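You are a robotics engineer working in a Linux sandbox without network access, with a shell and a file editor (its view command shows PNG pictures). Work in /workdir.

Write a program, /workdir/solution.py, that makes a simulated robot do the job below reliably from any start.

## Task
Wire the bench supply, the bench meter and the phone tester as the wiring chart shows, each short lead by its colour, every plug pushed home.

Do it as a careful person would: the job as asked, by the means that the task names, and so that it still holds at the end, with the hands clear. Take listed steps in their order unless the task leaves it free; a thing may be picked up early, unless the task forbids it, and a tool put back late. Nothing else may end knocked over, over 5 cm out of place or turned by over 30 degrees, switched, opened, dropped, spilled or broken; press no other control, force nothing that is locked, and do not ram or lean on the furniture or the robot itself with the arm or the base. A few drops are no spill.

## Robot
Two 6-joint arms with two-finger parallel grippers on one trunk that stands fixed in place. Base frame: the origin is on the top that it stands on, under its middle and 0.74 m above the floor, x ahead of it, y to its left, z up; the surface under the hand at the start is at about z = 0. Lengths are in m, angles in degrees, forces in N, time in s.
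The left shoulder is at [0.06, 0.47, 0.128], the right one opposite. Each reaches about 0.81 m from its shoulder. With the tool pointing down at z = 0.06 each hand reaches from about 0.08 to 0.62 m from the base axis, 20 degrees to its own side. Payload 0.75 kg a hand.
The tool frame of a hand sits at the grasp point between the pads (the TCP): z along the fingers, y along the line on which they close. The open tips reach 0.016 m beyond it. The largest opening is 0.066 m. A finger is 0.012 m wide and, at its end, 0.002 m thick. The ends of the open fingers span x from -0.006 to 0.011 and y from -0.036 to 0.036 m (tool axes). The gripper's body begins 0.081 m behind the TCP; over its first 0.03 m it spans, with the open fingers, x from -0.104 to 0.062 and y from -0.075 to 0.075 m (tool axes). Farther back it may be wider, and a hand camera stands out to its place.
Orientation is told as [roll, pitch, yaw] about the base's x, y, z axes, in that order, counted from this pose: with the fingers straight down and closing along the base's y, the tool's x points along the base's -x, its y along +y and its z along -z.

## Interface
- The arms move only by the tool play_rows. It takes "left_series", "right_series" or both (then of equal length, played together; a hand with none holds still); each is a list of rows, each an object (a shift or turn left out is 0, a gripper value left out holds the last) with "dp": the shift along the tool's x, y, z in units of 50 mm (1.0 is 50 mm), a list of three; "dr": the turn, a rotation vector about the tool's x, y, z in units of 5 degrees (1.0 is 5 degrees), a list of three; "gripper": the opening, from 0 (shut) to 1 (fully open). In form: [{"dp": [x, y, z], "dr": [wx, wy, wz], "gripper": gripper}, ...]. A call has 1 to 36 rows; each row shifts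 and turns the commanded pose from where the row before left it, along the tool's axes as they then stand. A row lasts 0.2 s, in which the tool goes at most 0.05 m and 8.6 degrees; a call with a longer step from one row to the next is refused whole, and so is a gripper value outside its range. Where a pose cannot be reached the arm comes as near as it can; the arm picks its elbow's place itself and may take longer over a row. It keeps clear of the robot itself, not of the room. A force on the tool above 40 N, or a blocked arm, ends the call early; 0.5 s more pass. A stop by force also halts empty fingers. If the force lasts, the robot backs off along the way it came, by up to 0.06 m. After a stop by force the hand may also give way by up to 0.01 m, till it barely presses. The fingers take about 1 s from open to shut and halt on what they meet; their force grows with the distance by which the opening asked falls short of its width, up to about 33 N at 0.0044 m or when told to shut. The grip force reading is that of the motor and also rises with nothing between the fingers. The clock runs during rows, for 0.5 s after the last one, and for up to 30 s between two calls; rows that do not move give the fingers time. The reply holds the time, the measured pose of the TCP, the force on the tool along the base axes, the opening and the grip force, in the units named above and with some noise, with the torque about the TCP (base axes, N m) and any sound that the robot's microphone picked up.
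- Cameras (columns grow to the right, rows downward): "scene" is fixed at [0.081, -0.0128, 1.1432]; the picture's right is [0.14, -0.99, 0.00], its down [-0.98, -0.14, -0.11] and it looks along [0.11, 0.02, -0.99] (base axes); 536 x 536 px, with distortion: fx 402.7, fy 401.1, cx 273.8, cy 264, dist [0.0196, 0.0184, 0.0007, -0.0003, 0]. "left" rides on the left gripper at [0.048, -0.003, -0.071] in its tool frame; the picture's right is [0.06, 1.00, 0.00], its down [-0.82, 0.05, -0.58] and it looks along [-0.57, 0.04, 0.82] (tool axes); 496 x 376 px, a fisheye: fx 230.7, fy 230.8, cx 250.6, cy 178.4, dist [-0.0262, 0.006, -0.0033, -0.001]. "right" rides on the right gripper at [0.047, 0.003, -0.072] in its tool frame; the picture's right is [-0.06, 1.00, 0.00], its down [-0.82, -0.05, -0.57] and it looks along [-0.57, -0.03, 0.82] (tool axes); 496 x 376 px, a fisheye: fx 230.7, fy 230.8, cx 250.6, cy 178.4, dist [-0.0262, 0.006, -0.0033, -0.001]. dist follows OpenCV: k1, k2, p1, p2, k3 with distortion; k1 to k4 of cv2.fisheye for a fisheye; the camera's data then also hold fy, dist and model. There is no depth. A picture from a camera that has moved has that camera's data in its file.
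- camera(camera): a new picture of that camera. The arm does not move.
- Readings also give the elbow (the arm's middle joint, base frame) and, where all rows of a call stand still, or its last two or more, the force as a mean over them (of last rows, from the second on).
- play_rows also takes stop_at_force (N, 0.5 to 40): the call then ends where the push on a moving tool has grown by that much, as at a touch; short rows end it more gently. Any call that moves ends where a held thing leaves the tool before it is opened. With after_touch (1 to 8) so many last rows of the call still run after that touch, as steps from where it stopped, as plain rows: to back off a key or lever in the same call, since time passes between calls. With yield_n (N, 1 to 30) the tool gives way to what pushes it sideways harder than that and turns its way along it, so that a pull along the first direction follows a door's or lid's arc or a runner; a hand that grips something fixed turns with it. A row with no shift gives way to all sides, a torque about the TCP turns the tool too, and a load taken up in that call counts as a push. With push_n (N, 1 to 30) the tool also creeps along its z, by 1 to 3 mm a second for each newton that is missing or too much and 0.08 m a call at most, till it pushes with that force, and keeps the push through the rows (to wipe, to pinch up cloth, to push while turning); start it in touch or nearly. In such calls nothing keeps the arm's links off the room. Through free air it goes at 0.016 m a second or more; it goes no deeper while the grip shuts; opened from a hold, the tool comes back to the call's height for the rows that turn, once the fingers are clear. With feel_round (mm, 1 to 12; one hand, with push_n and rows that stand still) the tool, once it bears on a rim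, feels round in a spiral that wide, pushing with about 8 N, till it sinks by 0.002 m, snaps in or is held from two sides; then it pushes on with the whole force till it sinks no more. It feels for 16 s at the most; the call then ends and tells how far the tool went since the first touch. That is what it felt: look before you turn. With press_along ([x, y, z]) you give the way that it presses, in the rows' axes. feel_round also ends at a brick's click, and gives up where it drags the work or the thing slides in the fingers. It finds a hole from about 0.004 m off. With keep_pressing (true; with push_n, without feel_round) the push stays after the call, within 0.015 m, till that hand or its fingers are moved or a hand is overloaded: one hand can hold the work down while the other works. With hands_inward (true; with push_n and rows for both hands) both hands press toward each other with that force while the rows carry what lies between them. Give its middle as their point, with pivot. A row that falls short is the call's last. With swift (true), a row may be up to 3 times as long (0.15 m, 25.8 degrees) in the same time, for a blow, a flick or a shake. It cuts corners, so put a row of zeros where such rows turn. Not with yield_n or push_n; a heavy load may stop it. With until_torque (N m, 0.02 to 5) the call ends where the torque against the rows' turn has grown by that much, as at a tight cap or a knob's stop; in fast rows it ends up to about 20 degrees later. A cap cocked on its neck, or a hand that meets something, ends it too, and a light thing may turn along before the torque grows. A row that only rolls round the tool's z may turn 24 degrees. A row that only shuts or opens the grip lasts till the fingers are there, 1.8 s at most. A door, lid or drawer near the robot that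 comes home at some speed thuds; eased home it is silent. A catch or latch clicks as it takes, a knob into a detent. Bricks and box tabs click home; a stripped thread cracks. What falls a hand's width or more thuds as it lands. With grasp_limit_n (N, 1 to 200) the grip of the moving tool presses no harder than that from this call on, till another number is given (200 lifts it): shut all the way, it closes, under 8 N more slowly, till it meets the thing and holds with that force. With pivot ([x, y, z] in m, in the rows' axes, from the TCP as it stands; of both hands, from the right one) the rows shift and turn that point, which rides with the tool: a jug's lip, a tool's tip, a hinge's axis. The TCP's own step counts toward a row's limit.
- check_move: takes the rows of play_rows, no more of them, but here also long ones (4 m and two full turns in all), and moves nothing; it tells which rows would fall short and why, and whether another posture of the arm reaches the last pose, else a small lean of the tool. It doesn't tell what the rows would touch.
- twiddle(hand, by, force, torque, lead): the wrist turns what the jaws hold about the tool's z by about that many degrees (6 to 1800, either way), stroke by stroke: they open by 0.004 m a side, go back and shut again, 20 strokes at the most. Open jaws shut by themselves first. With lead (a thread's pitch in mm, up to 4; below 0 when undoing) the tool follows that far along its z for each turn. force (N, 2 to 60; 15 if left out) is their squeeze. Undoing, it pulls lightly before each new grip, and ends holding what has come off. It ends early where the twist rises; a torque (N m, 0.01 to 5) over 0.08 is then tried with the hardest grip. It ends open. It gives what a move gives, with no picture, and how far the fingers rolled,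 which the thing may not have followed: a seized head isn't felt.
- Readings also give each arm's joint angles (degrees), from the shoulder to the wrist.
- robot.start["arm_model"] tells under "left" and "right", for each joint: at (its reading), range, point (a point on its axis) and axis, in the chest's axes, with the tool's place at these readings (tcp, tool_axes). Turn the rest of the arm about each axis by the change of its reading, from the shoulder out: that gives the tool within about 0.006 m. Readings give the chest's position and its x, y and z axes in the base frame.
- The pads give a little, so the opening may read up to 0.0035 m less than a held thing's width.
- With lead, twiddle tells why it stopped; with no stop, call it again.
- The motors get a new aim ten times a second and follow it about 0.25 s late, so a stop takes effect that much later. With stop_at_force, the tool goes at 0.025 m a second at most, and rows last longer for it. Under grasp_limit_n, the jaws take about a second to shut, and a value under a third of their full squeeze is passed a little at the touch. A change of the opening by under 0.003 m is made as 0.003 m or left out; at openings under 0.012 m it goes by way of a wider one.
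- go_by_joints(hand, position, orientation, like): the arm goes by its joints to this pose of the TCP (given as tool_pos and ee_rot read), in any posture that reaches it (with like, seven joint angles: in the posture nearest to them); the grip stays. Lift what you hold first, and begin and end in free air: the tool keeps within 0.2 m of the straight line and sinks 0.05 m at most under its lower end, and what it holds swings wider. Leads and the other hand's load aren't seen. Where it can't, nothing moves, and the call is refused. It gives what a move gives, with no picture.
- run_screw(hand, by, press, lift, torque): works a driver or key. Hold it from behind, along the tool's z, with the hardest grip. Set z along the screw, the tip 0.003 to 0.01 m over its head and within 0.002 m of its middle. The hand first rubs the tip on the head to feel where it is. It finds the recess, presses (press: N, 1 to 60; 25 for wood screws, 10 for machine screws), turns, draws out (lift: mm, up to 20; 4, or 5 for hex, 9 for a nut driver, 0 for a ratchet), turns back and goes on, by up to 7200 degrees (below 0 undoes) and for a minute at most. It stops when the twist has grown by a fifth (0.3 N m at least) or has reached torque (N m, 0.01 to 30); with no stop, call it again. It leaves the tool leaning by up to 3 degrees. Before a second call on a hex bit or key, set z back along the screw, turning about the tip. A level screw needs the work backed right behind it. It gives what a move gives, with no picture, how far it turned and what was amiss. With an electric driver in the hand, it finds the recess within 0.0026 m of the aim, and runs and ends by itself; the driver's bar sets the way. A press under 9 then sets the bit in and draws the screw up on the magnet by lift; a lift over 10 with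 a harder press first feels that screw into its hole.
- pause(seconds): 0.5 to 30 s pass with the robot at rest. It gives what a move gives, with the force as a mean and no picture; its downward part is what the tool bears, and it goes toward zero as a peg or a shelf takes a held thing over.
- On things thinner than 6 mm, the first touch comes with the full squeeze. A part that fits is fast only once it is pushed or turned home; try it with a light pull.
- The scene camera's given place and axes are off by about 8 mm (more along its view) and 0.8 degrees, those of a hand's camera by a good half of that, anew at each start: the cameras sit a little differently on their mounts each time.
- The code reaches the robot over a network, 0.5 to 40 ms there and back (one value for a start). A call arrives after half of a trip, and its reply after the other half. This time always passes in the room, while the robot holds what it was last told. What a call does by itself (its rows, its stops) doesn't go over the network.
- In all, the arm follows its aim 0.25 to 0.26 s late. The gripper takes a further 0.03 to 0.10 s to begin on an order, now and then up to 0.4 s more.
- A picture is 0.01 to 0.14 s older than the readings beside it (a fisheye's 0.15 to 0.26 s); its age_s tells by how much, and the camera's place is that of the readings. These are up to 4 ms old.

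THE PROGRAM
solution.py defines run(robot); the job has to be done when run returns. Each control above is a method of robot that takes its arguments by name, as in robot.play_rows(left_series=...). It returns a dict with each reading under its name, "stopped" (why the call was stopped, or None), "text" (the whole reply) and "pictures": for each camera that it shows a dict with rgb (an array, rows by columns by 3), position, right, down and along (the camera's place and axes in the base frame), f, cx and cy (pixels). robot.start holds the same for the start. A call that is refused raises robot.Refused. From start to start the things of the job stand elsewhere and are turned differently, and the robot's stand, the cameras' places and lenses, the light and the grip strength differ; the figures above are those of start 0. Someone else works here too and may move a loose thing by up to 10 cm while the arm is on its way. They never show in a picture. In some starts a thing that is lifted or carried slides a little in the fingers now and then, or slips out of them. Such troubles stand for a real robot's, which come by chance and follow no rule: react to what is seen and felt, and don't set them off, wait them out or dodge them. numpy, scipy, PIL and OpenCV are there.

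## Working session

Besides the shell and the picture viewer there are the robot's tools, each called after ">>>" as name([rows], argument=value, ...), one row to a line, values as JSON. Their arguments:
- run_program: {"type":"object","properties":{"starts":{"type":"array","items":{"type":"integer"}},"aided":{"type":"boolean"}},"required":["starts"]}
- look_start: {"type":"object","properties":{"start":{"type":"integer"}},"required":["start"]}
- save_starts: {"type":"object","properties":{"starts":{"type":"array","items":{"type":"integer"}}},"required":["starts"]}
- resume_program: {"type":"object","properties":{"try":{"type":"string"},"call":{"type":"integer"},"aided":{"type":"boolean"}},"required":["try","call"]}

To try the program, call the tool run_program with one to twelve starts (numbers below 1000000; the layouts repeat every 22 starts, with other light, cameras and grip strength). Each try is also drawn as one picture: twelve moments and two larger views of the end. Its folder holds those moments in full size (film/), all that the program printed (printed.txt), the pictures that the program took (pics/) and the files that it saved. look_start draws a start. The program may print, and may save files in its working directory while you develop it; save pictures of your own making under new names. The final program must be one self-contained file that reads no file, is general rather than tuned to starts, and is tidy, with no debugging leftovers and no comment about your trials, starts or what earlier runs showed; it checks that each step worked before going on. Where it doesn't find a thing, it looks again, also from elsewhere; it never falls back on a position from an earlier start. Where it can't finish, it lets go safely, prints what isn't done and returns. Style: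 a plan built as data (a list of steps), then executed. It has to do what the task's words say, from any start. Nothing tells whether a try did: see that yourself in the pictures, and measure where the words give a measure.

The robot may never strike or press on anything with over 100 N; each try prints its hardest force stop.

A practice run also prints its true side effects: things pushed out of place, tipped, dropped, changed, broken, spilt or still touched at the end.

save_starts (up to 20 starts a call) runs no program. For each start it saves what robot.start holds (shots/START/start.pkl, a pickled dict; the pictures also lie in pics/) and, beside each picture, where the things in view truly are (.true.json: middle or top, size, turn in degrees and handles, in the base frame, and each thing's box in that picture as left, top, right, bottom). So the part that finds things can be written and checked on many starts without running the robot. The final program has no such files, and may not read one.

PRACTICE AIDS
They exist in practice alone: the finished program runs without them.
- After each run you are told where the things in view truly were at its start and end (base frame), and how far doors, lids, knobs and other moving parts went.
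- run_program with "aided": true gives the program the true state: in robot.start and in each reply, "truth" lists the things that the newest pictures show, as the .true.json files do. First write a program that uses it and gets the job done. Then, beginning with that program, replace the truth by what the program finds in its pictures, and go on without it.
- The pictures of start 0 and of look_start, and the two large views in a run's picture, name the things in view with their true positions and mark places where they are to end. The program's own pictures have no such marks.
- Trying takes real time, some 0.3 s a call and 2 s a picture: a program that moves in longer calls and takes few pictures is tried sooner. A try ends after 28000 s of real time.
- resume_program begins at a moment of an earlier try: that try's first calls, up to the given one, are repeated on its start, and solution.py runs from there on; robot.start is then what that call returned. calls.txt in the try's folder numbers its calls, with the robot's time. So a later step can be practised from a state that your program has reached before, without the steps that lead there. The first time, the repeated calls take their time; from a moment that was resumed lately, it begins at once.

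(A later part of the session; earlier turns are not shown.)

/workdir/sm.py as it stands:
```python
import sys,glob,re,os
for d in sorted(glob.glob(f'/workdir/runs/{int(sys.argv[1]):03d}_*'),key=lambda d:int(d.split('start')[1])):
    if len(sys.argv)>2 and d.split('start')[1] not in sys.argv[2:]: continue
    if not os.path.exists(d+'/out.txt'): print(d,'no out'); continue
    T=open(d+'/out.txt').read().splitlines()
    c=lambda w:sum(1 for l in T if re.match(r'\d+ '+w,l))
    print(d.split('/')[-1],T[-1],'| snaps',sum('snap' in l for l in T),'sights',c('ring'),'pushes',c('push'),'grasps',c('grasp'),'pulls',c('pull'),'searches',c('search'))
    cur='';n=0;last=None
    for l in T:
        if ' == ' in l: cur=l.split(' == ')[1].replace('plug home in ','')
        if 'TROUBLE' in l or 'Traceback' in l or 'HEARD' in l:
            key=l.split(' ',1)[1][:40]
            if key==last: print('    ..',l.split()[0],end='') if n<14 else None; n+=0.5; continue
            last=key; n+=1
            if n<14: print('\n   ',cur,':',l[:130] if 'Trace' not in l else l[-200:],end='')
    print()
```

>>> run_program(starts=[88,89,90,91,94,95,100,102,104,105,107,108])

```text
start 88: the program ran to its end; ended at 1764 s after 1123 calls; force stops 1, the hardest at 49 N; side effects: none; picture: runs/018_start88/film.png
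truly, at the start (base frame, m): short yellow lead middle [0.249, -0.005, 0.003]; yellow test plug middle [0.36, 0.031, 0.006], turned -99.0 degrees; yellow test plug middle [0.348, -0.081, 0.006], turned -101.0 degrees; short blue lead middle [0.225, -0.106, 0.003]; blue test plug middle [0.322, -0.034, 0.006], turned -80.0 degrees; blue test plug middle [0.339, -0.145, 0.006], turned -82.0 degrees; short red lead middle [0.189, -0.166, 0.004]; red test plug middle [0.297, -0.112, 0.006], turned -91.0 degrees; red test plug middle [0.295, -0.224, 0.006], turned -91.0 degrees; short black lead middle [0.229, -0.289, 0.003]; black test plug middle [0.349, -0.289, 0.006], turned -118.0 degrees; black test plug middle [0.297, -0.389, 0.006], turned -118.0 degrees; teal sleeve middle [0.326, 0.485, 0.027], turned -78.0 degrees; black cell shell middle [0.221, 0.48, 0.018], turned -82.0 degrees; steel cradle middle [0.326, 0.37, 0.012], turned -90.0 degrees; phone tester middle [0.455, -0.312, 0.047], turned -89.0 degrees
truly, at the end (base frame, m): short yellow lead middle [0.302, -0.161, 0.018]; yellow test plug middle [0.395, -0.056, 0.032], turned -90.0 degrees; yellow test plug middle [0.395, -0.278, 0.032], turned -91.0 degrees; short blue lead middle [0.292, -0.271, 0.015]; blue test plug middle [0.395, -0.205, 0.032], turned -90.0 degrees; blue test plug middle [0.395, -0.348, 0.032], turned -90.0 degrees; short red lead middle [0.304, -0.101, 0.015]; red test plug middle [0.395, -0.016, 0.032], turned -90.0 degrees; red test plug middle [0.395, -0.135, 0.032], turned -90.0 degrees; short black lead middle [0.292, -0.24, 0.015]; black test plug middle [0.395, -0.17, 0.032], turned -90.0 degrees; black test plug middle [0.395, -0.313, 0.032], turned -90.0 degrees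; teal sleeve middle [0.326, 0.485, 0.027], turned -78.0 degrees; black cell shell middle [0.221, 0.48, 0.018], turned -82.0 degrees; steel cradle middle [0.326, 0.37, 0.012], turned -90.0 degrees; phone tester middle [0.462, -0.313, 0.047], turned -90.0 degrees
All four leads are wired as the chart shows, with every plug home.

start 89: the program ran to its end; ended at 2479 s after 1700 calls; force stops 0; side effects: ct black lead b is still touched; picture: runs/018_start89/film.png
truly, at the start (base frame, m): short yellow lead middle [0.171, 0.103, 0.003]; yellow test plug middle [0.291, 0.112, 0.006], turned -113.0 degrees; yellow test plug middle [0.247, 0.009, 0.006], turned -113.0 degrees; short blue lead middle [0.209, -0.039, 0.003]; blue test plug middle [0.333, -0.046, 0.006], turned -124.0 degrees; blue test plug middle [0.27, -0.139, 0.006], turned -124.0 degrees; short red lead middle [0.203, -0.214, 0.003]; red test plug middle [0.323, -0.199, 0.006], turned -110.0 degrees; red test plug middle [0.284, -0.304, 0.006], turned -110.0 degrees; short black lead middle [0.215, -0.297, 0.003]; black test plug middle [0.327, -0.254, 0.006], turned -97.0 degrees; black test plug middle [0.314, -0.365, 0.006], turned -97.0 degrees; teal sleeve middle [0.326, 0.485, 0.027], turned -78.0 degrees; power bank leaflet middle [0.575, 0.37, 0.133], turned -90.0 degrees; phone tester middle [0.461, -0.305, 0.047], turned -90.0 degrees; steel cradle middle [0.326, 0.37, 0.012], turned -90.0 degrees
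truly, at the end (base frame, m): short yellow lead middle [0.251, 0.057, 0.003]; yellow test plug middle [0.339, 0.108, 0.006], turned -50.0 degrees; yellow test plug middle [0.309, 0.116, 0.006], turned -7.0 degrees; short blue lead middle [0.223, 0.028, 0.004]; blue test plug middle [0.34, 0.037, 0.006], turned -101.0 degrees; blue test plug middle [0.317, 0.012, 0.006], turned -79.0 degrees; short red lead middle [0.29, -0.079, 0.016]; red test plug middle [0.394, -0.023, 0.032], turned -89.0 degrees; red test plug middle [0.395, -0.135, 0.032], turned -90.0 degrees; short black lead middle [0.278, -0.23, 0.015]; black test plug middle [0.395, -0.17, 0.032], turned -90.0 degrees; black test plug middle [0.367, -0.308, 0.031], turned -90.0 degrees; phone tester middle [0.462, -0.305, 0.047], turned -90.0 degrees; bench supply middle [0.462, -0.17, 0.04], turned -90.0 degrees; teal sleeve middle [0.326, 0.485, 0.027], turned -78.0 degrees; power bank leaflet middle [0.575, 0.37, 0.133], turned -90.0 degrees

start 90: the program ran to its end; ended at 1944 s after 1160 calls; force stops 1, the hardest at 40 N; side effects: none; picture: runs/018_start90/film.png
truly, at the start (base frame, m): short yellow lead middle [0.221, 0.036, 0.003]; yellow test plug middle [0.309, 0.118, 0.006], turned -75.0 degrees; yellow test plug middle [0.338, 0.009, 0.006], turned -75.0 degrees; short blue lead middle [0.214, -0.1, 0.003]; blue test plug middle [0.32, -0.042, 0.006], turned -89.0 degrees; blue test plug middle [0.322, -0.154, 0.006], turned -89.0 degrees; short red lead middle [0.197, -0.246, 0.003]; red test plug middle [0.307, -0.197, 0.006], turned -94.0 degrees; red test plug middle [0.299, -0.309, 0.006], turned -94.0 degrees; short black lead middle [0.226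, -0.33, 0.003]; black test plug middle [0.334, -0.276, 0.006], turned -91.0 degrees; black test plug middle [0.332, -0.388, 0.006], turned -91.0 degrees; teal sleeve middle [0.326, 0.485, 0.027], turned -78.0 degrees; black cell shell middle [0.221, 0.48, 0.018], turned -82.0 degrees; phone tester middle [0.44, -0.307, 0.047], turned -92.0 degrees; steel cradle middle [0.326, 0.37, 0.012], turned -90.0 degrees
truly, at the end (base frame, m): short yellow lead middle [0.299, -0.159, 0.019]; yellow test plug middle [0.392, -0.052, 0.032], turned -93.0 degrees; yellow test plug middle [0.395, -0.27, 0.032], turned -90.0 degrees; short blue lead middle [0.315, -0.28, 0.033]; blue test plug middle [0.395, -0.204, 0.032], turned 90.0 degrees; blue test plug middle [0.395, -0.339, 0.032], turned -91.0 degrees; short red lead middle [0.291, -0.083, 0.018]; red test plug middle [0.394, -0.013, 0.032], turned -93.0 degrees; red test plug middle [0.395, -0.134, 0.032], turned -90.0 degrees; short black lead middle [0.292, -0.234, 0.015]; black test plug middle [0.395, -0.169, 0.032], turned -90.0 degrees; black test plug middle [0.395, -0.305, 0.032], turned -90.0 degrees; teal sleeve middle [0.326, 0.485, 0.027], turned -78.0 degrees; black cell shell middle [0.221, 0.48, 0.018], turned -82.0 degrees; steel cradle middle [0.326, 0.37, 0.012], turned -90.0 degrees; phone tester middle [0.462, -0.305, 0.047], turned -90.0 degrees
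All four leads are wired as the chart shows, with every plug home.

start 91: the program ran to its end; ended at 1575 s after 1007 calls; force stops 1, the hardest at 40 N; side effects: none; picture: runs/018_start91/film.png
truly, at the start (base frame, m): short yellow lead middle [0.135, -0.087, 0.003]; yellow test plug middle [0.242, -0.033, 0.006], turned -91.0 degrees; yellow test plug middle [0.242, -0.145, 0.006], turned -91.0 degrees; short blue lead middle [0.241, -0.165, 0.003]; blue test plug middle [0.344, -0.102, 0.006], turned -86.0 degrees; blue test plug middle [0.351, -0.214, 0.006], turned -86.0 degrees; short red lead middle [0.241, -0.313, 0.003]; red test plug middle [0.342, -0.247, 0.006], turned -85.0 degrees; red test plug middle [0.353, -0.358, 0.006], turned -85.0 degrees; short black lead middle [0.308, -0.551, 0.003]; black test plug middle [0.383, -0.457, 0.006], turned -66.0 degrees; black test plug middle [0.428, -0.559, 0.006], turned -66.0 degrees; teal sleeve middle [0.326, 0.435, 0.027], turned -78.0 degrees; phone tester middle [0.458, -0.36, 0.047], turned -87.0 degrees; power bank leaflet middle [0.575, 0.32, 0.133], turned -90.0 degrees; steel cradle middle [0.326, 0.32, 0.012], turned -90.0 degrees
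truly, at the end (base frame, m): short yellow lead middle [0.301, -0.214, 0.019]; yellow test plug middle [0.395, -0.105, 0.032], turned -91.0 degrees; yellow test plug middle [0.395, -0.323, 0.032], turned -90.0 degrees; short blue lead middle [0.292, -0.323, 0.017]; blue test plug middle [0.395, -0.255, 0.032], turned -90.0 degrees; blue test plug middle [0.395, -0.394, 0.032], turned -90.0 degrees; short red lead middle [0.291, -0.125, 0.015]; red test plug middle [0.395, -0.065, 0.032], turned -90.0 degrees; red test plug middle [0.395, -0.185, 0.032], turned -90.0 degrees; short black lead middle [0.292, -0.291, 0.015]; black test plug middle [0.395, -0.22, 0.032], turned -90.0 degrees; black test plug middle [0.395, -0.359, 0.032], turned -90.0 degrees; teal sleeve middle [0.326, 0.435, 0.027], turned -78.0 degrees; phone tester middle [0.462, -0.358, 0.047], turned -90.0 degrees; power bank leaflet middle [0.575, 0.32, 0.133], turned -90.0 degrees; steel cradle middle [0.326, 0.32, 0.012], turned -90.0 degrees
All four leads are wired as the chart shows, with every plug home.

start 94: the program ran to its end; ended at 1593 s after 1019 calls; force stops 0; side effects: none; picture: runs/018_start94/film.png
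truly, at the start (base frame, m): short yellow lead middle [0.128, -0.011, 0.003]; yellow test plug middle [0.229, 0.054, 0.006], turned -85.0 degrees; yellow test plug middle [0.239, -0.058, 0.006], turned -85.0 degrees; short blue lead middle [0.185, -0.133, 0.003]; blue test plug middle [0.304, -0.123, 0.006], turned -113.0 degrees; blue test plug middle [0.26, -0.232, 0.006], turned -113.0 degrees; short red lead middle [0.174, -0.252, 0.003]; red test plug middle [0.25, -0.16, 0.006], turned -69.0 degrees; red test plug middle [0.299, -0.276, 0.006], turned -77.0 degrees; short black lead middle [0.241, -0.455, 0.003]; black test plug middle [0.318, -0.363, 0.006], turned -67.0 degrees; black test plug middle [0.361, -0.466, 0.006], turned -67.0 degrees; teal sleeve middle [0.326, 0.485, 0.027], turned -78.0 degrees; phone tester middle [0.448, -0.317, 0.047], turned -99.0 degrees; power bank leaflet middle [0.575, 0.37, 0.133], turned -90.0 degrees; steel cradle middle [0.326, 0.37, 0.012], turned -90.0 degrees
truly, at the end (base frame, m): short yellow lead middle [0.306, -0.168, 0.021]; yellow test plug middle [0.395, -0.047, 0.032], turned -91.0 degrees; yellow test plug middle [0.395, -0.289, 0.032], turned -90.0 degrees; short blue lead middle [0.294, -0.27, 0.014]; blue test plug middle [0.395, -0.201, 0.032], turned -90.0 degrees; blue test plug middle [0.395, -0.359, 0.032], turned -91.0 degrees; short red lead middle [0.291, -0.074, 0.015]; red test plug middle [0.395, -0.008, 0.032], turned -90.0 degrees; red test plug middle [0.395, -0.131, 0.032], turned -90.0 degrees; short black lead middle [0.293, -0.243, 0.015]; black test plug middle [0.395, -0.166, 0.032], turned -90.0 degrees; black test plug middle [0.395, -0.324, 0.032], turned -90.0 degrees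; teal sleeve middle [0.326, 0.485, 0.027], turned -78.0 degrees; phone tester middle [0.462, -0.324, 0.047], turned -90.0 degrees; power bank leaflet middle [0.575, 0.37, 0.133], turned -90.0 degrees; steel cradle middle [0.326, 0.37, 0.012], turned -90.0 degrees
All four leads are wired as the chart shows, with every plug home.

start 95: the program ran to its end; ended at 1387 s after 899 calls; force stops 0; side effects: none; picture: runs/018_start95/film.png
truly, at the start (base frame, m): short yellow lead middle [0.194, 0.017, 0.003]; yellow test plug middle [0.314, 0.028, 0.006], turned -113.0 degrees; yellow test plug middle [0.271, -0.076, 0.006], turned -113.0 degrees; short blue lead middle [0.183, -0.197, 0.003]; blue test plug middle [0.281, -0.127, 0.006], turned -82.0 degrees; blue test plug middle [0.296, -0.238, 0.006], turned -83.0 degrees; short red lead middle [0.201, -0.26, 0.003]; red test plug middle [0.29, -0.177, 0.006], turned -72.0 degrees; red test plug middle [0.318, -0.286, 0.006], turned -76.0 degrees; short black lead middle [0.312, -0.464, 0.003]; black test plug middle [0.416, -0.402, 0.006], turned -87.0 degrees; black test plug middle [0.422, -0.514, 0.006], turned -87.0 degrees; teal sleeve middle [0.326, 0.485, 0.027], turned -78.0 degrees; power bank leaflet middle [0.575, 0.37, 0.133], turned -90.0 degrees; phone tester middle [0.46, -0.309, 0.047], turned -88.0 degrees; steel cradle middle [0.326, 0.37, 0.012], turned -90.0 degrees
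truly, at the end (base frame, m): short yellow lead middle [0.299, -0.167, 0.02]; yellow test plug middle [0.395, -0.063, 0.032], turned -90.0 degrees; yellow test plug middle [0.395, -0.272, 0.032], turned -90.0 degrees; short blue lead middle [0.297, -0.256, 0.015]; blue test plug middle [0.395, -0.206, 0.032], turned -91.0 degrees; blue test plug middle [0.395, -0.342, 0.032], turned -90.0 degrees; short red lead middle [0.343, -0.134, 0.031]; red test plug middle [0.395, -0.023, 0.032], turned -90.0 degrees; red test plug middle [0.395, -0.136, 0.032], turned -90.0 degrees; short black lead middle [0.294, -0.242, 0.011]; black test plug middle [0.395, -0.171, 0.032], turned -90.0 degrees; black test plug middle [0.395, -0.308, 0.032], turned -90.0 degrees; teal sleeve middle [0.326, 0.485, 0.027], turned -78.0 degrees; power bank leaflet middle [0.575, 0.37, 0.133], turned -90.0 degrees; phone tester middle [0.462, -0.308, 0.047], turned -90.0 degrees; steel cradle middle [0.326, 0.37, 0.012], turned -90.0 degrees
All four leads are wired as the chart shows, with every plug home.

start 100: the program ran to its end; ended at 1377 s after 913 calls; force stops 0; side effects: none; picture: runs/018_start100/film.png
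truly, at the start (base frame, m): short yellow lead middle [0.216, 0.027, 0.003]; yellow test plug middle [0.282, 0.128, 0.006], turned -61.0 degrees; yellow test plug middle [0.337, 0.03, 0.006], turned -61.0 degrees; short blue lead middle [0.223, -0.101, 0.003]; blue test plug middle [0.322, -0.033, 0.006], turned -83.0 degrees; blue test plug middle [0.335, -0.145, 0.006], turned -83.0 degrees; short red lead middle [0.203, -0.199, 0.003]; red test plug middle [0.264, -0.095, 0.006], turned -58.0 degrees; red test plug middle [0.323, -0.19, 0.006], turned -58.0 degrees; short black lead middle [0.341, -0.462, 0.003]; black test plug middle [0.445, -0.4, 0.006], turned -86.0 degrees; black test plug middle [0.452, -0.512, 0.006], turned -86.0 degrees; teal sleeve middle [0.326, 0.485, 0.027], turned -78.0 degrees; power bank leaflet middle [0.575, 0.37, 0.133], turned -90.0 degrees; steel cradle middle [0.326, 0.37, 0.012], turned -90.0 degrees; phone tester middle [0.449, -0.31, 0.047], turned -92.0 degrees
truly, at the end (base frame, m): short yellow lead middle [0.301, -0.164, 0.019]; yellow test plug middle [0.395, -0.055, 0.032], turned -90.0 degrees; yellow test plug middle [0.395, -0.274, 0.032], turned -90.0 degrees; short blue lead middle [0.292, -0.271, 0.016]; blue test plug middle [0.395, -0.206, 0.032], turned -90.0 degrees; blue test plug middle [0.395, -0.345, 0.032], turned -90.0 degrees; short red lead middle [0.291, -0.076, 0.015]; red test plug middle [0.395, -0.015, 0.032], turned -90.0 degrees; red test plug middle [0.395, -0.136, 0.032], turned -90.0 degrees; short black lead middle [0.292, -0.24, 0.015]; black test plug middle [0.395, -0.171, 0.032], turned -90.0 degrees; black test plug middle [0.395, -0.31, 0.032], turned -90.0 degrees;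 teal sleeve middle [0.326, 0.485, 0.027], turned -78.0 degrees; power bank leaflet middle [0.575, 0.37, 0.133], turned -90.0 degrees; steel cradle middle [0.326, 0.37, 0.012], turned -90.0 degrees; phone tester middle [0.462, -0.31, 0.047], turned -90.0 degrees
All four leads are wired as the chart shows, with every plug home.

start 102: the program ran to its end; ended at 1313 s after 852 calls; force stops 0; side effects: none; picture: runs/018_start102/film.png
truly, at the start (base frame, m): short yellow lead middle [0.128, -0.064, 0.003]; yellow test plug middle [0.224, 0.009, 0.006], turned -82.0 degrees; yellow test plug middle [0.241, -0.101, 0.006], turned -79.0 degrees; short blue lead middle [0.227, -0.105, 0.003]; blue test plug middle [0.303, -0.016, 0.006], turned -69.0 degrees; blue test plug middle [0.351, -0.116, 0.006], turned -72.0 degrees; short red lead middle [0.244, -0.126, 0.003]; red test plug middle [0.353, -0.068, 0.006], turned -89.0 degrees; red test plug middle [0.349, -0.181, 0.006], turned -89.0 degrees; short black lead middle [0.253, -0.423, 0.003]; black test plug middle [0.372, -0.407, 0.006], turned -110.0 degrees; black test plug middle [0.334, -0.512, 0.006], turned -110.0 degrees; teal sleeve middle [0.326, 0.485, 0.027], turned -78.0 degrees; black cell shell middle [0.221, 0.48, 0.018], turned -82.0 degrees; steel cradle middle [0.326, 0.37, 0.012], turned -90.0 degrees; orange button middle [0.211, 0.37, 0.006], turned -90.0 degrees
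truly, at the end (base frame, m): short yellow lead middle [0.301, -0.16, 0.02]; yellow test plug middle [0.395, -0.05, 0.032], turned -91.0 degrees; yellow test plug middle [0.395, -0.27, 0.032], turned -90.0 degrees; short blue lead middle [0.292, -0.268, 0.015]; blue test plug middle [0.395, -0.205, 0.032], turned -90.0 degrees; blue test plug middle [0.395, -0.34, 0.032], turned -91.0 degrees; short red lead middle [0.291, -0.073, 0.015]; red test plug middle [0.395, -0.01, 0.032], turned -90.0 degrees; red test plug middle [0.395, -0.135, 0.032], turned -90.0 degrees; short black lead middle [0.291, -0.237, 0.015]; black test plug middle [0.395, -0.17, 0.032], turned -90.0 degrees; black test plug middle [0.395, -0.305, 0.032], turned -90.0 degrees; teal sleeve middle [0.326, 0.485, 0.027], turned -78.0 degrees; black cell shell middle [0.221, 0.48, 0.018], turned -82.0 degrees; steel cradle middle [0.326, 0.37, 0.012], turned -90.0 degrees; phone tester middle [0.462, -0.305, 0.047], turned -90.0 degrees
All four leads are wired as the chart shows, with every plug home.

start 104: the program ran to its end; ended at 2228 s after 1700 calls; force stops 0; side effects: ct black lead b is still touched; picture: runs/018_start104/film.png
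truly, at the start (base frame, m): short yellow lead middle [0.153, 0.05, 0.003]; yellow test plug middle [0.253, 0.116, 0.006], turned -84.0 degrees; yellow test plug middle [0.264, 0.004, 0.006], turned -84.0 degrees; short blue lead middle [0.181, -0.084, 0.003]; blue test plug middle [0.299, -0.056, 0.006], turned -104.0 degrees; blue test plug middle [0.271, -0.165, 0.006], turned -104.0 degrees; short red lead middle [0.241, -0.21, 0.003]; red test plug middle [0.357, -0.176, 0.006], turned -102.0 degrees; red test plug middle [0.334, -0.286, 0.006], turned -101.0 degrees; short black lead middle [0.13, -0.232, 0.003]; black test plug middle [0.251, -0.244, 0.006], turned -123.0 degrees; black test plug middle [0.189, -0.337, 0.006], turned -123.0 degrees; teal sleeve middle [0.326, 0.485, 0.027], turned -78.0 degrees; phone tester middle [0.461, -0.305, 0.047], turned -90.0 degrees; black cell shell middle [0.221, 0.48, 0.018], turned -82.0 degrees; steel cradle middle [0.326, 0.37, 0.012], turned -90.0 degrees
truly, at the end (base frame, m): short yellow lead middle [0.163, 0.087, 0.003]; yellow test plug middle [0.253, 0.117, 0.006], turned -97.0 degrees; yellow test plug middle [0.283, 0.077, 0.006], turned -77.0 degrees; short blue lead middle [0.194, -0.015, 0.003]; blue test plug middle [0.281, 0.047, 0.006], turned -84.0 degrees; blue test plug middle [0.3, 0.001, 0.006], turned -50.0 degrees; short red lead middle [0.291, -0.068, 0.017]; red test plug middle [0.395, -0.015, 0.032], turned -90.0 degrees; red test plug middle [0.395, -0.134, 0.032], turned -90.0 degrees; short black lead middle [0.283, -0.229, 0.02]; black test plug middle [0.395, -0.169, 0.032], turned -90.0 degrees; black test plug middle [0.379, -0.296, 0.045], turned -90.0 degrees;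 phone tester middle [0.462, -0.305, 0.047], turned -90.0 degrees; bench supply middle [0.462, -0.17, 0.04], turned -90.0 degrees; wiring chart middle [0.618, -0.18, 0.14], turned -90.0 degrees; bench meter middle [0.462, -0.035, 0.04], turned -90.0 degrees

start 105: the program ran to its end; ended at 1802 s after 1131 calls; force stops 1, the hardest at 47 N; side effects: none; picture: runs/018_start105/film.png
truly, at the start (base frame, m): short yellow lead middle [0.147, -0.021, 0.003]; yellow test plug middle [0.253, 0.037, 0.006], turned -89.0 degrees; yellow test plug middle [0.255, -0.075, 0.006], turned -89.0 degrees; short blue lead middle [0.167, -0.14, 0.003]; blue test plug middle [0.29, -0.121, 0.006], turned -108.0 degrees; blue test plug middle [0.247, -0.229, 0.006], turned -107.0 degrees; short red lead middle [0.213, -0.233, 0.003]; red test plug middle [0.312, -0.167, 0.006], turned -86.0 degrees; red test plug middle [0.326, -0.278, 0.006], turned -85.0 degrees; short black lead middle [0.272, -0.503, 0.003]; black test plug middle [0.347, -0.408, 0.006], turned -66.0 degrees; black test plug middle [0.392, -0.511, 0.006], turned -66.0 degrees; teal sleeve middle [0.326, 0.485, 0.027], turned -78.0 degrees; power bank leaflet middle [0.575, 0.37, 0.133], turned -90.0 degrees; phone tester middle [0.445, -0.309, 0.047], turned -94.0 degrees; steel cradle middle [0.326, 0.37, 0.012], turned -90.0 degrees
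truly, at the end (base frame, m): short yellow lead middle [0.307, -0.153, 0.02]; yellow test plug middle [0.395, -0.03, 0.032], turned -90.0 degrees; yellow test plug middle [0.395, -0.277, 0.032], turned -91.0 degrees; short blue lead middle [0.298, -0.27, 0.028]; blue test plug middle [0.395, -0.205, 0.032], turned 130.0 degrees; blue test plug middle [0.395, -0.347, 0.032], turned 90.0 degrees; short red lead middle [0.292, -0.063, 0.015]; red test plug middle [0.395, 0.01, 0.032], turned -90.0 degrees; red test plug middle [0.395, -0.135, 0.032], turned -90.0 degrees; short black lead middle [0.292, -0.243, 0.015]; black test plug middle [0.395, -0.17, 0.032], turned -90.0 degrees; black test plug middle [0.395, -0.313, 0.032], turned -90.0 degrees; teal sleeve middle [0.326, 0.485, 0.027], turned -78.0 degrees; power bank leaflet middle [0.575, 0.37, 0.133], turned -90.0 degrees; phone tester middle [0.462, -0.313, 0.047], turned -90.0 degrees; steel cradle middle [0.326, 0.37, 0.012], turned -90.0 degrees
All four leads are wired as the chart shows, with every plug home.

start 107: the program ran to its end; ended at 1970 s after 1232 calls; force stops 0; side effects: none; picture: runs/018_start107/film.png
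truly, at the start (base frame, m): short yellow lead middle [0.21, -0.003, 0.003]; yellow test plug middle [0.327, 0.021, 0.006], turned -105.0 degrees; yellow test plug middle [0.298, -0.087, 0.006], turned -108.0 degrees; short blue lead middle [0.203, -0.06, 0.003]; blue test plug middle [0.317, -0.021, 0.006], turned -99.0 degrees; blue test plug middle [0.3, -0.132, 0.006], turned -99.0 degrees; short red lead middle [0.197, -0.195, 0.003]; red test plug middle [0.317, -0.187, 0.006], turned -114.0 degrees; red test plug middle [0.272, -0.29, 0.006], turned -114.0 degrees; short black lead middle [0.211, -0.281, 0.003]; black test plug middle [0.326, -0.244, 0.006], turned -100.0 degrees; black test plug middle [0.307, -0.355, 0.006], turned -100.0 degrees; teal sleeve middle [0.326, 0.485, 0.027], turned -78.0 degrees; black cell shell middle [0.221, 0.48, 0.018], turned -82.0 degrees; steel cradle middle [0.326, 0.37, 0.012], turned -90.0 degrees; orange button middle [0.211, 0.37, 0.006], turned -90.0 degrees
truly, at the end (base frame, m): short yellow lead middle [0.31, -0.158, 0.033]; yellow test plug middle [0.395, -0.059, 0.032], turned 89.0 degrees; yellow test plug middle [0.393, -0.25, 0.032], turned -101.0 degrees; short blue lead middle [0.284, -0.25, 0.016]; blue test plug middle [0.395, -0.206, 0.032], turned -90.0 degrees; blue test plug middle [0.381, -0.319, 0.032], turned -100.0 degrees; short red lead middle [0.29, -0.079, 0.018]; red test plug middle [0.395, -0.019, 0.032], turned -90.0 degrees; red test plug middle [0.395, -0.136, 0.032], turned -90.0 degrees; short black lead middle [0.286, -0.22, 0.015]; black test plug middle [0.395, -0.171, 0.032], turned -90.0 degrees; black test plug middle [0.387, -0.285, 0.032], turned -100.0 degrees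; teal sleeve middle [0.326, 0.485, 0.027], turned -78.0 degrees; black cell shell middle [0.221, 0.48, 0.018], turned -82.0 degrees; steel cradle middle [0.326, 0.37, 0.012], turned -90.0 degrees; orange button middle [0.211, 0.37, 0.006], turned -90.0 degrees
All four leads are wired as the chart shows, with every plug home.

start 108: the program ran to its end; ended at 1531 s after 973 calls; force stops 0; side effects: none; picture: runs/018_start108/film.png
truly, at the start (base frame, m): short yellow lead middle [0.189, -0.096, 0.003]; yellow test plug middle [0.278, -0.015, 0.006], turned -76.0 degrees; yellow test plug middle [0.306, -0.124, 0.006], turned -76.0 degrees; short blue lead middle [0.188, -0.148, 0.003]; blue test plug middle [0.3, -0.09, 0.006], turned -86.0 degrees; blue test plug middle [0.29, -0.201, 0.006], turned -88.0 degrees; short red lead middle [0.246, -0.28, 0.003]; red test plug middle [0.358, -0.236, 0.006], turned -96.0 degrees; red test plug middle [0.346, -0.347, 0.006], turned -96.0 degrees; short black lead middle [0.3, -0.468, 0.003]; black test plug middle [0.42, -0.457, 0.006], turned -112.0 degrees; black test plug middle [0.378, -0.561, 0.006], turned -112.0 degrees; teal sleeve middle [0.326, 0.435, 0.027], turned -78.0 degrees; phone tester middle [0.449, -0.353, 0.047], turned -90.0 degrees; black cell shell middle [0.221, 0.43, 0.018], turned -82.0 degrees; steel cradle middle [0.326, 0.32, 0.012], turned -90.0 degrees
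truly, at the end (base frame, m): short yellow lead middle [0.318, -0.211, 0.037]; yellow test plug middle [0.395, -0.105, 0.032], turned 90.0 degrees; yellow test plug middle [0.395, -0.317, 0.032], turned 90.0 degrees; short blue lead middle [0.293, -0.307, 0.017]; blue test plug middle [0.395, -0.255, 0.032], turned -90.0 degrees; blue test plug middle [0.395, -0.387, 0.032], turned -90.0 degrees; short red lead middle [0.291, -0.124, 0.014]; red test plug middle [0.395, -0.065, 0.032], turned -90.0 degrees; red test plug middle [0.395, -0.185, 0.032], turned -90.0 degrees; short black lead middle [0.307, -0.285, 0.019]; black test plug middle [0.395, -0.22, 0.032], turned 90.0 degrees; black test plug middle [0.395, -0.352, 0.032], turned 90.0 degrees; teal sleeve middle [0.326, 0.435, 0.027], turned -78.0 degrees; phone tester middle [0.462, -0.352, 0.047], turned -90.0 degrees; black cell shell middle [0.221, 0.43, 0.018], turned -82.0 degrees; steel cradle middle [0.326, 0.32, 0.012], turned -90.0 degrees
All four leads are wired as the chart shows, with every plug home.
```

```bash
cd /workdir && cp -r src src_bak018 && wc -l src/*.py && python3 sm.py 18 | cut -c1-260 | head -80
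```

```text
  260 src/a_arm.py
  257 src/b_eye.py
  188 src/c_plug.py
  748 src/d_job.py
   38 src/dev.py
   22 src/exp1.py
   11 src/resume.py
 1524 total
018_start88 1123 END real s 2746 cpu 91 | snaps 8 sights 19 pushes 133 grasps 18 pulls 3 searches 43

    red meter A : 229 TROUBLE the pin does not meet the instrument where it was seen
    black supply - : 413 TROUBLE the black plug has slid in the fingers
    blue tester ID : 715 TROUBLE stopped in row 1 (right hand): the force on the tool passed its limit at 49 N (the readings are from after the stop); 
018_start89 1700 END real s 3372 cpu 81 | snaps 3 sights 34 pushes 173 grasps 18 pulls 3 searches 24

    black tester - : 720 TROUBLE the black plug has slid in the fingers
    black tester - : 1313 TROUBLE the plug does not go home
    black tester - : : [row for row, _ in part]}, **options) File "solution.py", line 1463, in f if len(LOG)>MAXCALLS: raise RuntimeError('too many calls') ^^^^^^^^^^^^^^^^^^^^^^^^^^^^^^^^^^^^ RuntimeError: too many calls
018_start90 1160 END real s 2836 cpu 84 | snaps 8 sights 16 pushes 268 grasps 19 pulls 2 searches 16

    black supply - : 632 TROUBLE stopped in row 4 (right hand): the force on the tool passed its limit at 40 N (the readings are from after the stop); 
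018_start91 1007 END real s 2348 cpu 65 | snaps 8 sights 16 pushes 147 grasps 16 pulls 1 searches 15

    blue tester ID : 670 TROUBLE stopped in row 14 (right hand): the force on the tool passed its limit at 40 N (the readings are from after the stop);
018_start94 1019 END real s 2511 cpu 65 | snaps 8 sights 16 pushes 182 grasps 17 pulls 0 searches 16

    ('blue', 1, 0) : 172 HEARD thud
    ('blue', 1, 0) : 172 TROUBLE stopped in row 17 (right hand): the held thing left the tool; the commanded pose is now the measured one
018_start95 899 END real s 2133 cpu 68 | snaps 8 sights 16 pushes 120 grasps 15 pulls 1 searches 18

    black supply - : 360 TROUBLE a pose is out of reach
    black supply - : 392 TROUBLE the black plug has slid in the fingers
018_start100 913 END real s 2073 cpu 70 | snaps 8 sights 16 pushes 104 grasps 14 pulls 2 searches 18

018_start102 852 END real s 1993 cpu 60 | snaps 8 sights 16 pushes 131 grasps 14 pulls 0 searches 13

018_start104 1700 END real s 3048 cpu 64 | snaps 3 sights 43 pushes 35 grasps 12 pulls 0 searches 17

    black tester - : 729 TROUBLE the pin does not find the hole    .. 1037    .. 1342    .. 1652
    black tester - : : [row for row, _ in part]}, **options) File "solution.py", line 1463, in f if len(LOG)>MAXCALLS: raise RuntimeError('too many calls') ^^^^^^^^^^^^^^^^^^^^^^^^^^^^^^^^^^^^ RuntimeError: too many calls
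018_start105 1131 END real s 2555 cpu 83 | snaps 8 sights 20 pushes 175 grasps 19 pulls 3 searches 28

    blue tester ID : 766 TROUBLE stopped in row 1 (right hand): the force on the tool passed its limit at 47 N (the readings are from after the stop); 
    blue tester ID : 804 TROUBLE stopped in row 16 (right hand): the held thing left the tool; the commanded pose is now the measured one
018_start107 1232 END real s 2772 cpu 97 | snaps 8 sights 16 pushes 184 grasps 21 pulls 2 searches 18

    black tester - : 542 TROUBLE the black plug has slid in the fingers    .. 584
018_start108 973 END real s 2297 cpu 80 | snaps 8 sights 16 pushes 98 grasps 18 pulls 5 searches 21

    yellow tester + : 716 TROUBLE the yellow plug has slid in the fingers
```

```bash
cd /workdir && cat src/a_arm.py
```

```text
import collections
import contextlib
import itertools

import cv2
import numpy as np
from scipy import ndimage
from scipy.optimize import least_squares
from scipy.spatial.transform import Rotation

MM = 0.001
DEG = np.pi / 180
X, Y, Z = np.eye(3)
FULL_OPENING = 0.066


class Trouble(Exception):
    """A step did not work."""


# ---------------------------------------------------------------- geometry

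def turn(vector):
    return cv2.Rodrigues(np.asarray(vector, float))[0]


def turn_vector(matrix):
    return Rotation.from_matrix(matrix).as_rotvec()


def unit(vector):
    return vector / (np.linalg.norm(vector, axis=-1, keepdims=True) + 1e-12)


def lattice(xs, ys, zs):
    return np.array(list(itertools.product(xs, ys, zs)), float)


class Pose:
    """A frame: its axes (the columns of R) and its origin p."""

    def __init__(self, R=None, p=(0, 0, 0)):
        self.R = np.eye(3) if R is None else R
        self.p = np.array(p, float)

    def __matmul__(self, other):
        return Pose(self.R @ other.R, self(other.p))

    def __call__(self, points):
        return np.asarray(points) @ self.R.T + self.p

    def inverse(self):
        return Pose(self.R.T, -self.R.T @ self.p)

    def shifted(self, shift):
        return Pose(self.R, self.p + shift)

    def way_to(self, other):
        return np.r_[other.p - self.p, turn_vector(other.R @ self.R.T)]

    def moved(self, way):
        return Pose(turn(way[3:]) @ self.R, self.p + way[:3])


def hand_axes(yaw=0.0, lean=0.0, roll=0.0):
    """Tool axes: fingers down, tips leaning ahead, rolled about and turned to the heading."""
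    return turn(Z * yaw) @ turn(X * roll) @ turn(-Y * lean) @ np.diag([-1.0, 1.0, -1.0])


# ---------------------------------------------------------------- the arm

class Arm:
    """One arm, moved in true poses: joint offsets and joint friction are allowed for."""

    JOINTS = [0, 1, 3, 4, 5, 6]
    JERK = np.array([0.06, 0.12, 0.09, 0.12, 0.12, 0.15]) * DEG
    STIFFNESS = np.array([165, 230, 250, 70, 190, 10])

    def __init__(self, robot, side):
        self.robot, self.side = robot, side
        model = robot.start["arm_model"][side]
        chest = Pose(np.array(robot.start["chest axes"]).T, robot.start["chest position"])
        self.rest = np.array(model["at"])[self.JOINTS] * DEG
        self.range = np.array(model["range"])[self.JOINTS] * DEG
        self.axes = unit(np.array(model["axis"])[self.JOINTS]) @ chest.R.T
        self.points = chest(np.array(model["point"])[self.JOINTS])
        self.rest_tool = chest @ Pose(turn(turn_vector(np.array(model["tool_axes"]).T)), model["tcp"])
        self.offset = np.zeros(6)
        self.take(robot.start)
        self.command, self.in_step = self.read_pose, False

    def chain(self, q):
        """The tool's pose and its Jacobian at these joint angles."""
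        frame, axes, points = Pose(), [], []
        for axis, point, angle in zip(self.axes, self.points, q - self.rest):
            axes.append(frame.R @ axis)
            points.append(frame(point))
            R = turn(axis * angle)
            frame = frame @ Pose(R, point - R @ point)
        tool = frame @ self.rest_tool
        return tool, np.c_[np.cross(axes, tool.p - np.array(points)), axes].T

    def solve(self, pose, q):
        """Joint angles near q for this tool pose, or None."""
        for _ in range(40):
            tool, jacobian = self.chain(q)
            way = tool.way_to(pose)
            if np.abs(way).max() < 1e-5:
                return q
            step = np.linalg.solve(jacobian.T @ jacobian + 1e-6 * np.eye(6), jacobian.T @ way)
            q = q + step * min(1.0, 0.4 / np.abs(step).max())
        return None

    def joints_for(self, pose):
        """Joint angles within their ranges for this pose of the tool, or None."""
        bearing = np.arctan2(*(pose.p - self.points[0])[1::-1])
        yaw = np.arctan2(-pose.R[0, 1], pose.R[1, 1])
        q = self.solve(pose, np.array([bearing, 0.3, 1.7, 0, 1.0, bearing - yaw]))
        if q is None:
            return None
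        q = (q + np.pi) % (2 * np.pi) - np.pi
        return q if np.all((q > self.range[:, 0] + 8 * DEG) & (q < self.range[:, 1] - 8 * DEG)) else None

    def route(self, goal, count=3):
        """Poses along the straight line to the goal that turn the way round which the wrist's range allows."""
        start, first, last = self.pose, self.q + self.offset, self.joints_for(goal)
        if last is None:
            raise Trouble("a pose is out of reach")
        return [Pose(self.chain(first + share * (last - first))[0].R, start.p + share * (goal.p - start.p))
                for share in np.arange(1, count + 1) / count]

    def take(self, reply):
        def read(name):
            return np.array(reply[f"{self.side}_{name}"], float)
        R = Rotation.from_euler("xyz", read("ee_rot"), degrees=True).as_matrix() @ hand_axes()
        self.read_pose = Pose(R, read("tool_pos"))
        self.posture = read("joint angles")
        q = self.posture[self.JOINTS] * DEG
        tool, jacobian = self.chain(q)
        weight = np.repeat([1 / (0.1 * MM), 1 / (0.06 * DEG)], 3)
        system = np.vstack([jacobian * weight[:, None], np.eye(6) / (0.035 * DEG)])
        self.q = q + np.linalg.lstsq(system, np.r_[tool.way_to(self.read_pose) * weight, np.zeros(6)], rcond=None)[0]
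        self.force = read("mean force" if f"{self.side}_mean force" in reply else "force")
        self.width = float(read("gripper_width"))
        self.heard = str(reply.get("heard") or "")

    @property
    def pose(self):
        return self.chain(self.q + self.offset)[0]

    def play(self, commands, opening=None, **options):
        """Send commanded poses as rows."""
        rows, last = [], self.command
        for command in commands:
            way = last.way_to(command)
            count = int(max(np.linalg.norm(way[:3]) / 0.048, np.linalg.norm(way[3:]) / (8.3 * DEG))) + 1
            for pose in [last.moved(way * (i + 1) / count) for i in range(count)]:
                step = last.inverse() @ pose
                dp, dr = (step.p / 0.05).round(3), (turn_vector(step.R) / (5 * DEG)).round(3)
                row = {"dp": dp.tolist(), "dr": dr.tolist()}
                if opening is not None:
                    row["gripper"] = float(np.clip(opening / FULL_OPENING, 0, 1))
                last = last @ Pose(turn(dr * 5 * DEG), dp * 0.05)
                rows.append((row, last))
        for first in range(0, len(rows), 36):
            part = rows[first:first + 36]
            reply = self.robot.play_rows(**{f"{self.side}_series": [row for row, _ in part]}, **options)
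            self.take(reply)
            self.command = part[-1][1]
            if reply["stopped"] or "hand out of reach" in reply["text"]:
                self.command, self.in_step = self.read_pose, False
                raise Trouble(reply["stopped"] or "the arm fell short of its aim")

    def get_in_step(self):
        """At the start and after a stop the commanded pose is known only roughly; a short move by joints sets it."""
        for rise in (0.02, 0.05):
            pose = self.read_pose.shifted(Z * rise)
            angles = Rotation.from_matrix(pose.R @ hand_axes().T).as_euler("xyz", degrees=True)
            if not self.in_step:
                with contextlib.suppress(self.robot.Refused):
                    reply = self.robot.go_by_joints(hand=self.side, position=pose.p.tolist(),
                                                    orientation=angles.tolist(), like=self.posture.tolist())
                    self.take(reply)
                    self.in_step = not reply["stopped"]
                    self.command = pose if self.in_step else self.read_pose

    def grip(self, opening):
        self.play([self.command] * 5, opening)

    @staticmethod
    def leads(q):
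        """How far the command must lead each joint to move it down, and up, against friction and sag."""
        load = np.sin(q[1])
        return np.array([[-0.2, -1.76 - 1.55 * load, -0.8, -0.15, -0.24, -0.15],
                         [0.12, -0.02 - 0.65 * load, 0.0, 0.16, 0.2, 0.1]]) * DEG

    def lag(self):
        aim = self.solve(self.command, self.q)
        return np.zeros(6) if aim is None else aim - self.q

    def move(self, *poses, speed=0.15, opening=None):
        """Go along straight lines through these poses, easing into the last."""
        at, q, commands = self.pose, self.q + self.offset, []
        lead = self.lag()
        for pose in poses:
            way = at.way_to(pose)
            count = int(max(np.linalg.norm(way[:3]) / (0.2 * speed), np.linalg.norm(way[3:]) / (7 * DEG))) + 1
            shares = np.arange(1, count + 1) / count
            if pose is poses[-1]:
                shares = np.r_[shares[:-1], 1 - 0.4 / count, 1 - 0.1 / count, 1, 1]
            for share in shares:
                q_next = self.solve(at.moved(way * share), q)
                if q_next is None:
                    raise Trouble("a pose is out of reach")
                lead = np.clip(np.clip(lead, *self.leads(q)) + 8 * (q_next - q), *self.leads(q_next))
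                q = q_next
                commands.append(self.chain(q - self.offset + lead)[0])
            at = pose
        self.play(commands, opening)

    def settle(self, pose, point=(0, 0, 0), within=(0.6, 0.6, 0.6), tries=6):
        """Nudge the joints till this point of the tool is within so many mm of its place in the given pose."""
        extra, scale = np.zeros(6), np.r_[np.array(within) * MM, [1.6 * DEG] * 3]
        for _ in range(tries):
            tool, jacobian = self.chain(self.q + self.offset)
            miss = np.r_[pose(point) - tool(point), tool.way_to(pose)[3:]] / scale
            if np.abs(miss).max() < 1:
                return
            jacobian[:3] += np.cross(jacobian[3:].T, tool(point) - tool.p).T
            step = self.best_nudge(jacobian / scale[:, None], miss)
            before, lag, (down, up) = self.q, self.lag(), self.leads(self.q)
            lead = (down + up) / 2 + 0.45 * np.sign(step) * (up - down) + extra
            lead = np.where(step == 0, np.clip(lag, lead - 0.3 * (up - down), lead + 0.3 * (up - down)), lead)
            self.play([self.chain(before + lag + share * (step + lead - lag))[0] for share in (0.6, 0.9, 1)])
            extra += 0.6 * np.clip(before + step - self.q, -0.3 * DEG, 0.3 * DEG)

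    def best_nudge(self, jacobian, miss):
        """A joint step against this miss; since each joint slips in jerks, only the worthwhile ones move."""
        jerks, options = self.JERK * np.linalg.norm(jacobian, axis=0), []
        for chosen in itertools.product((0, 1), repeat=6):
            if any(chosen):
                step = np.linalg.lstsq(jacobian * chosen, miss, rcond=None)[0] * chosen
                options.append((np.sum((jacobian @ step - miss) ** 2) + np.sum((jerks * chosen) ** 2), step))
        return min(options, key=lambda option: option[0])[1]

    def press(self, pose, point, force, wiggle=0.0):
        """Lean on the soft joints so that, in this pose, this point of the tool exerts this force and no other."""
        q = self.solve(pose, self.q + self.offset)
        if q is None:
            raise Trouble("a pose is out of reach")
        tool, jacobian = self.chain(q)
        down, up = self.leads(q)
        going = np.clip(np.linalg.solve(jacobian, np.r_[unit(force), 0, 0, 0]), -1, 1)
        aim = q - self.offset + (down + up + going * (up - down)) / 2
        aim += jacobian.T @ np.r_[force, np.cross(tool(point) - tool.p, force)] / self.STIFFNESS
        phases = np.linspace(0, 2 * np.pi, 13) if wiggle else [0]
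        sideways = 0.15 if np.linalg.norm(self.force) < 27 else 0.0
        sways = [wiggle * np.array([sideways * np.sin(2 * phase), 0, 0, 0, 0, np.sin(phase)]) for phase in phases]
        commands = [self.chain(aim + sway)[0] for sway in sways]
        self.play([self.command.moved(self.command.way_to(commands[0]) / 2)] + commands + commands[-1:] * 2)
```

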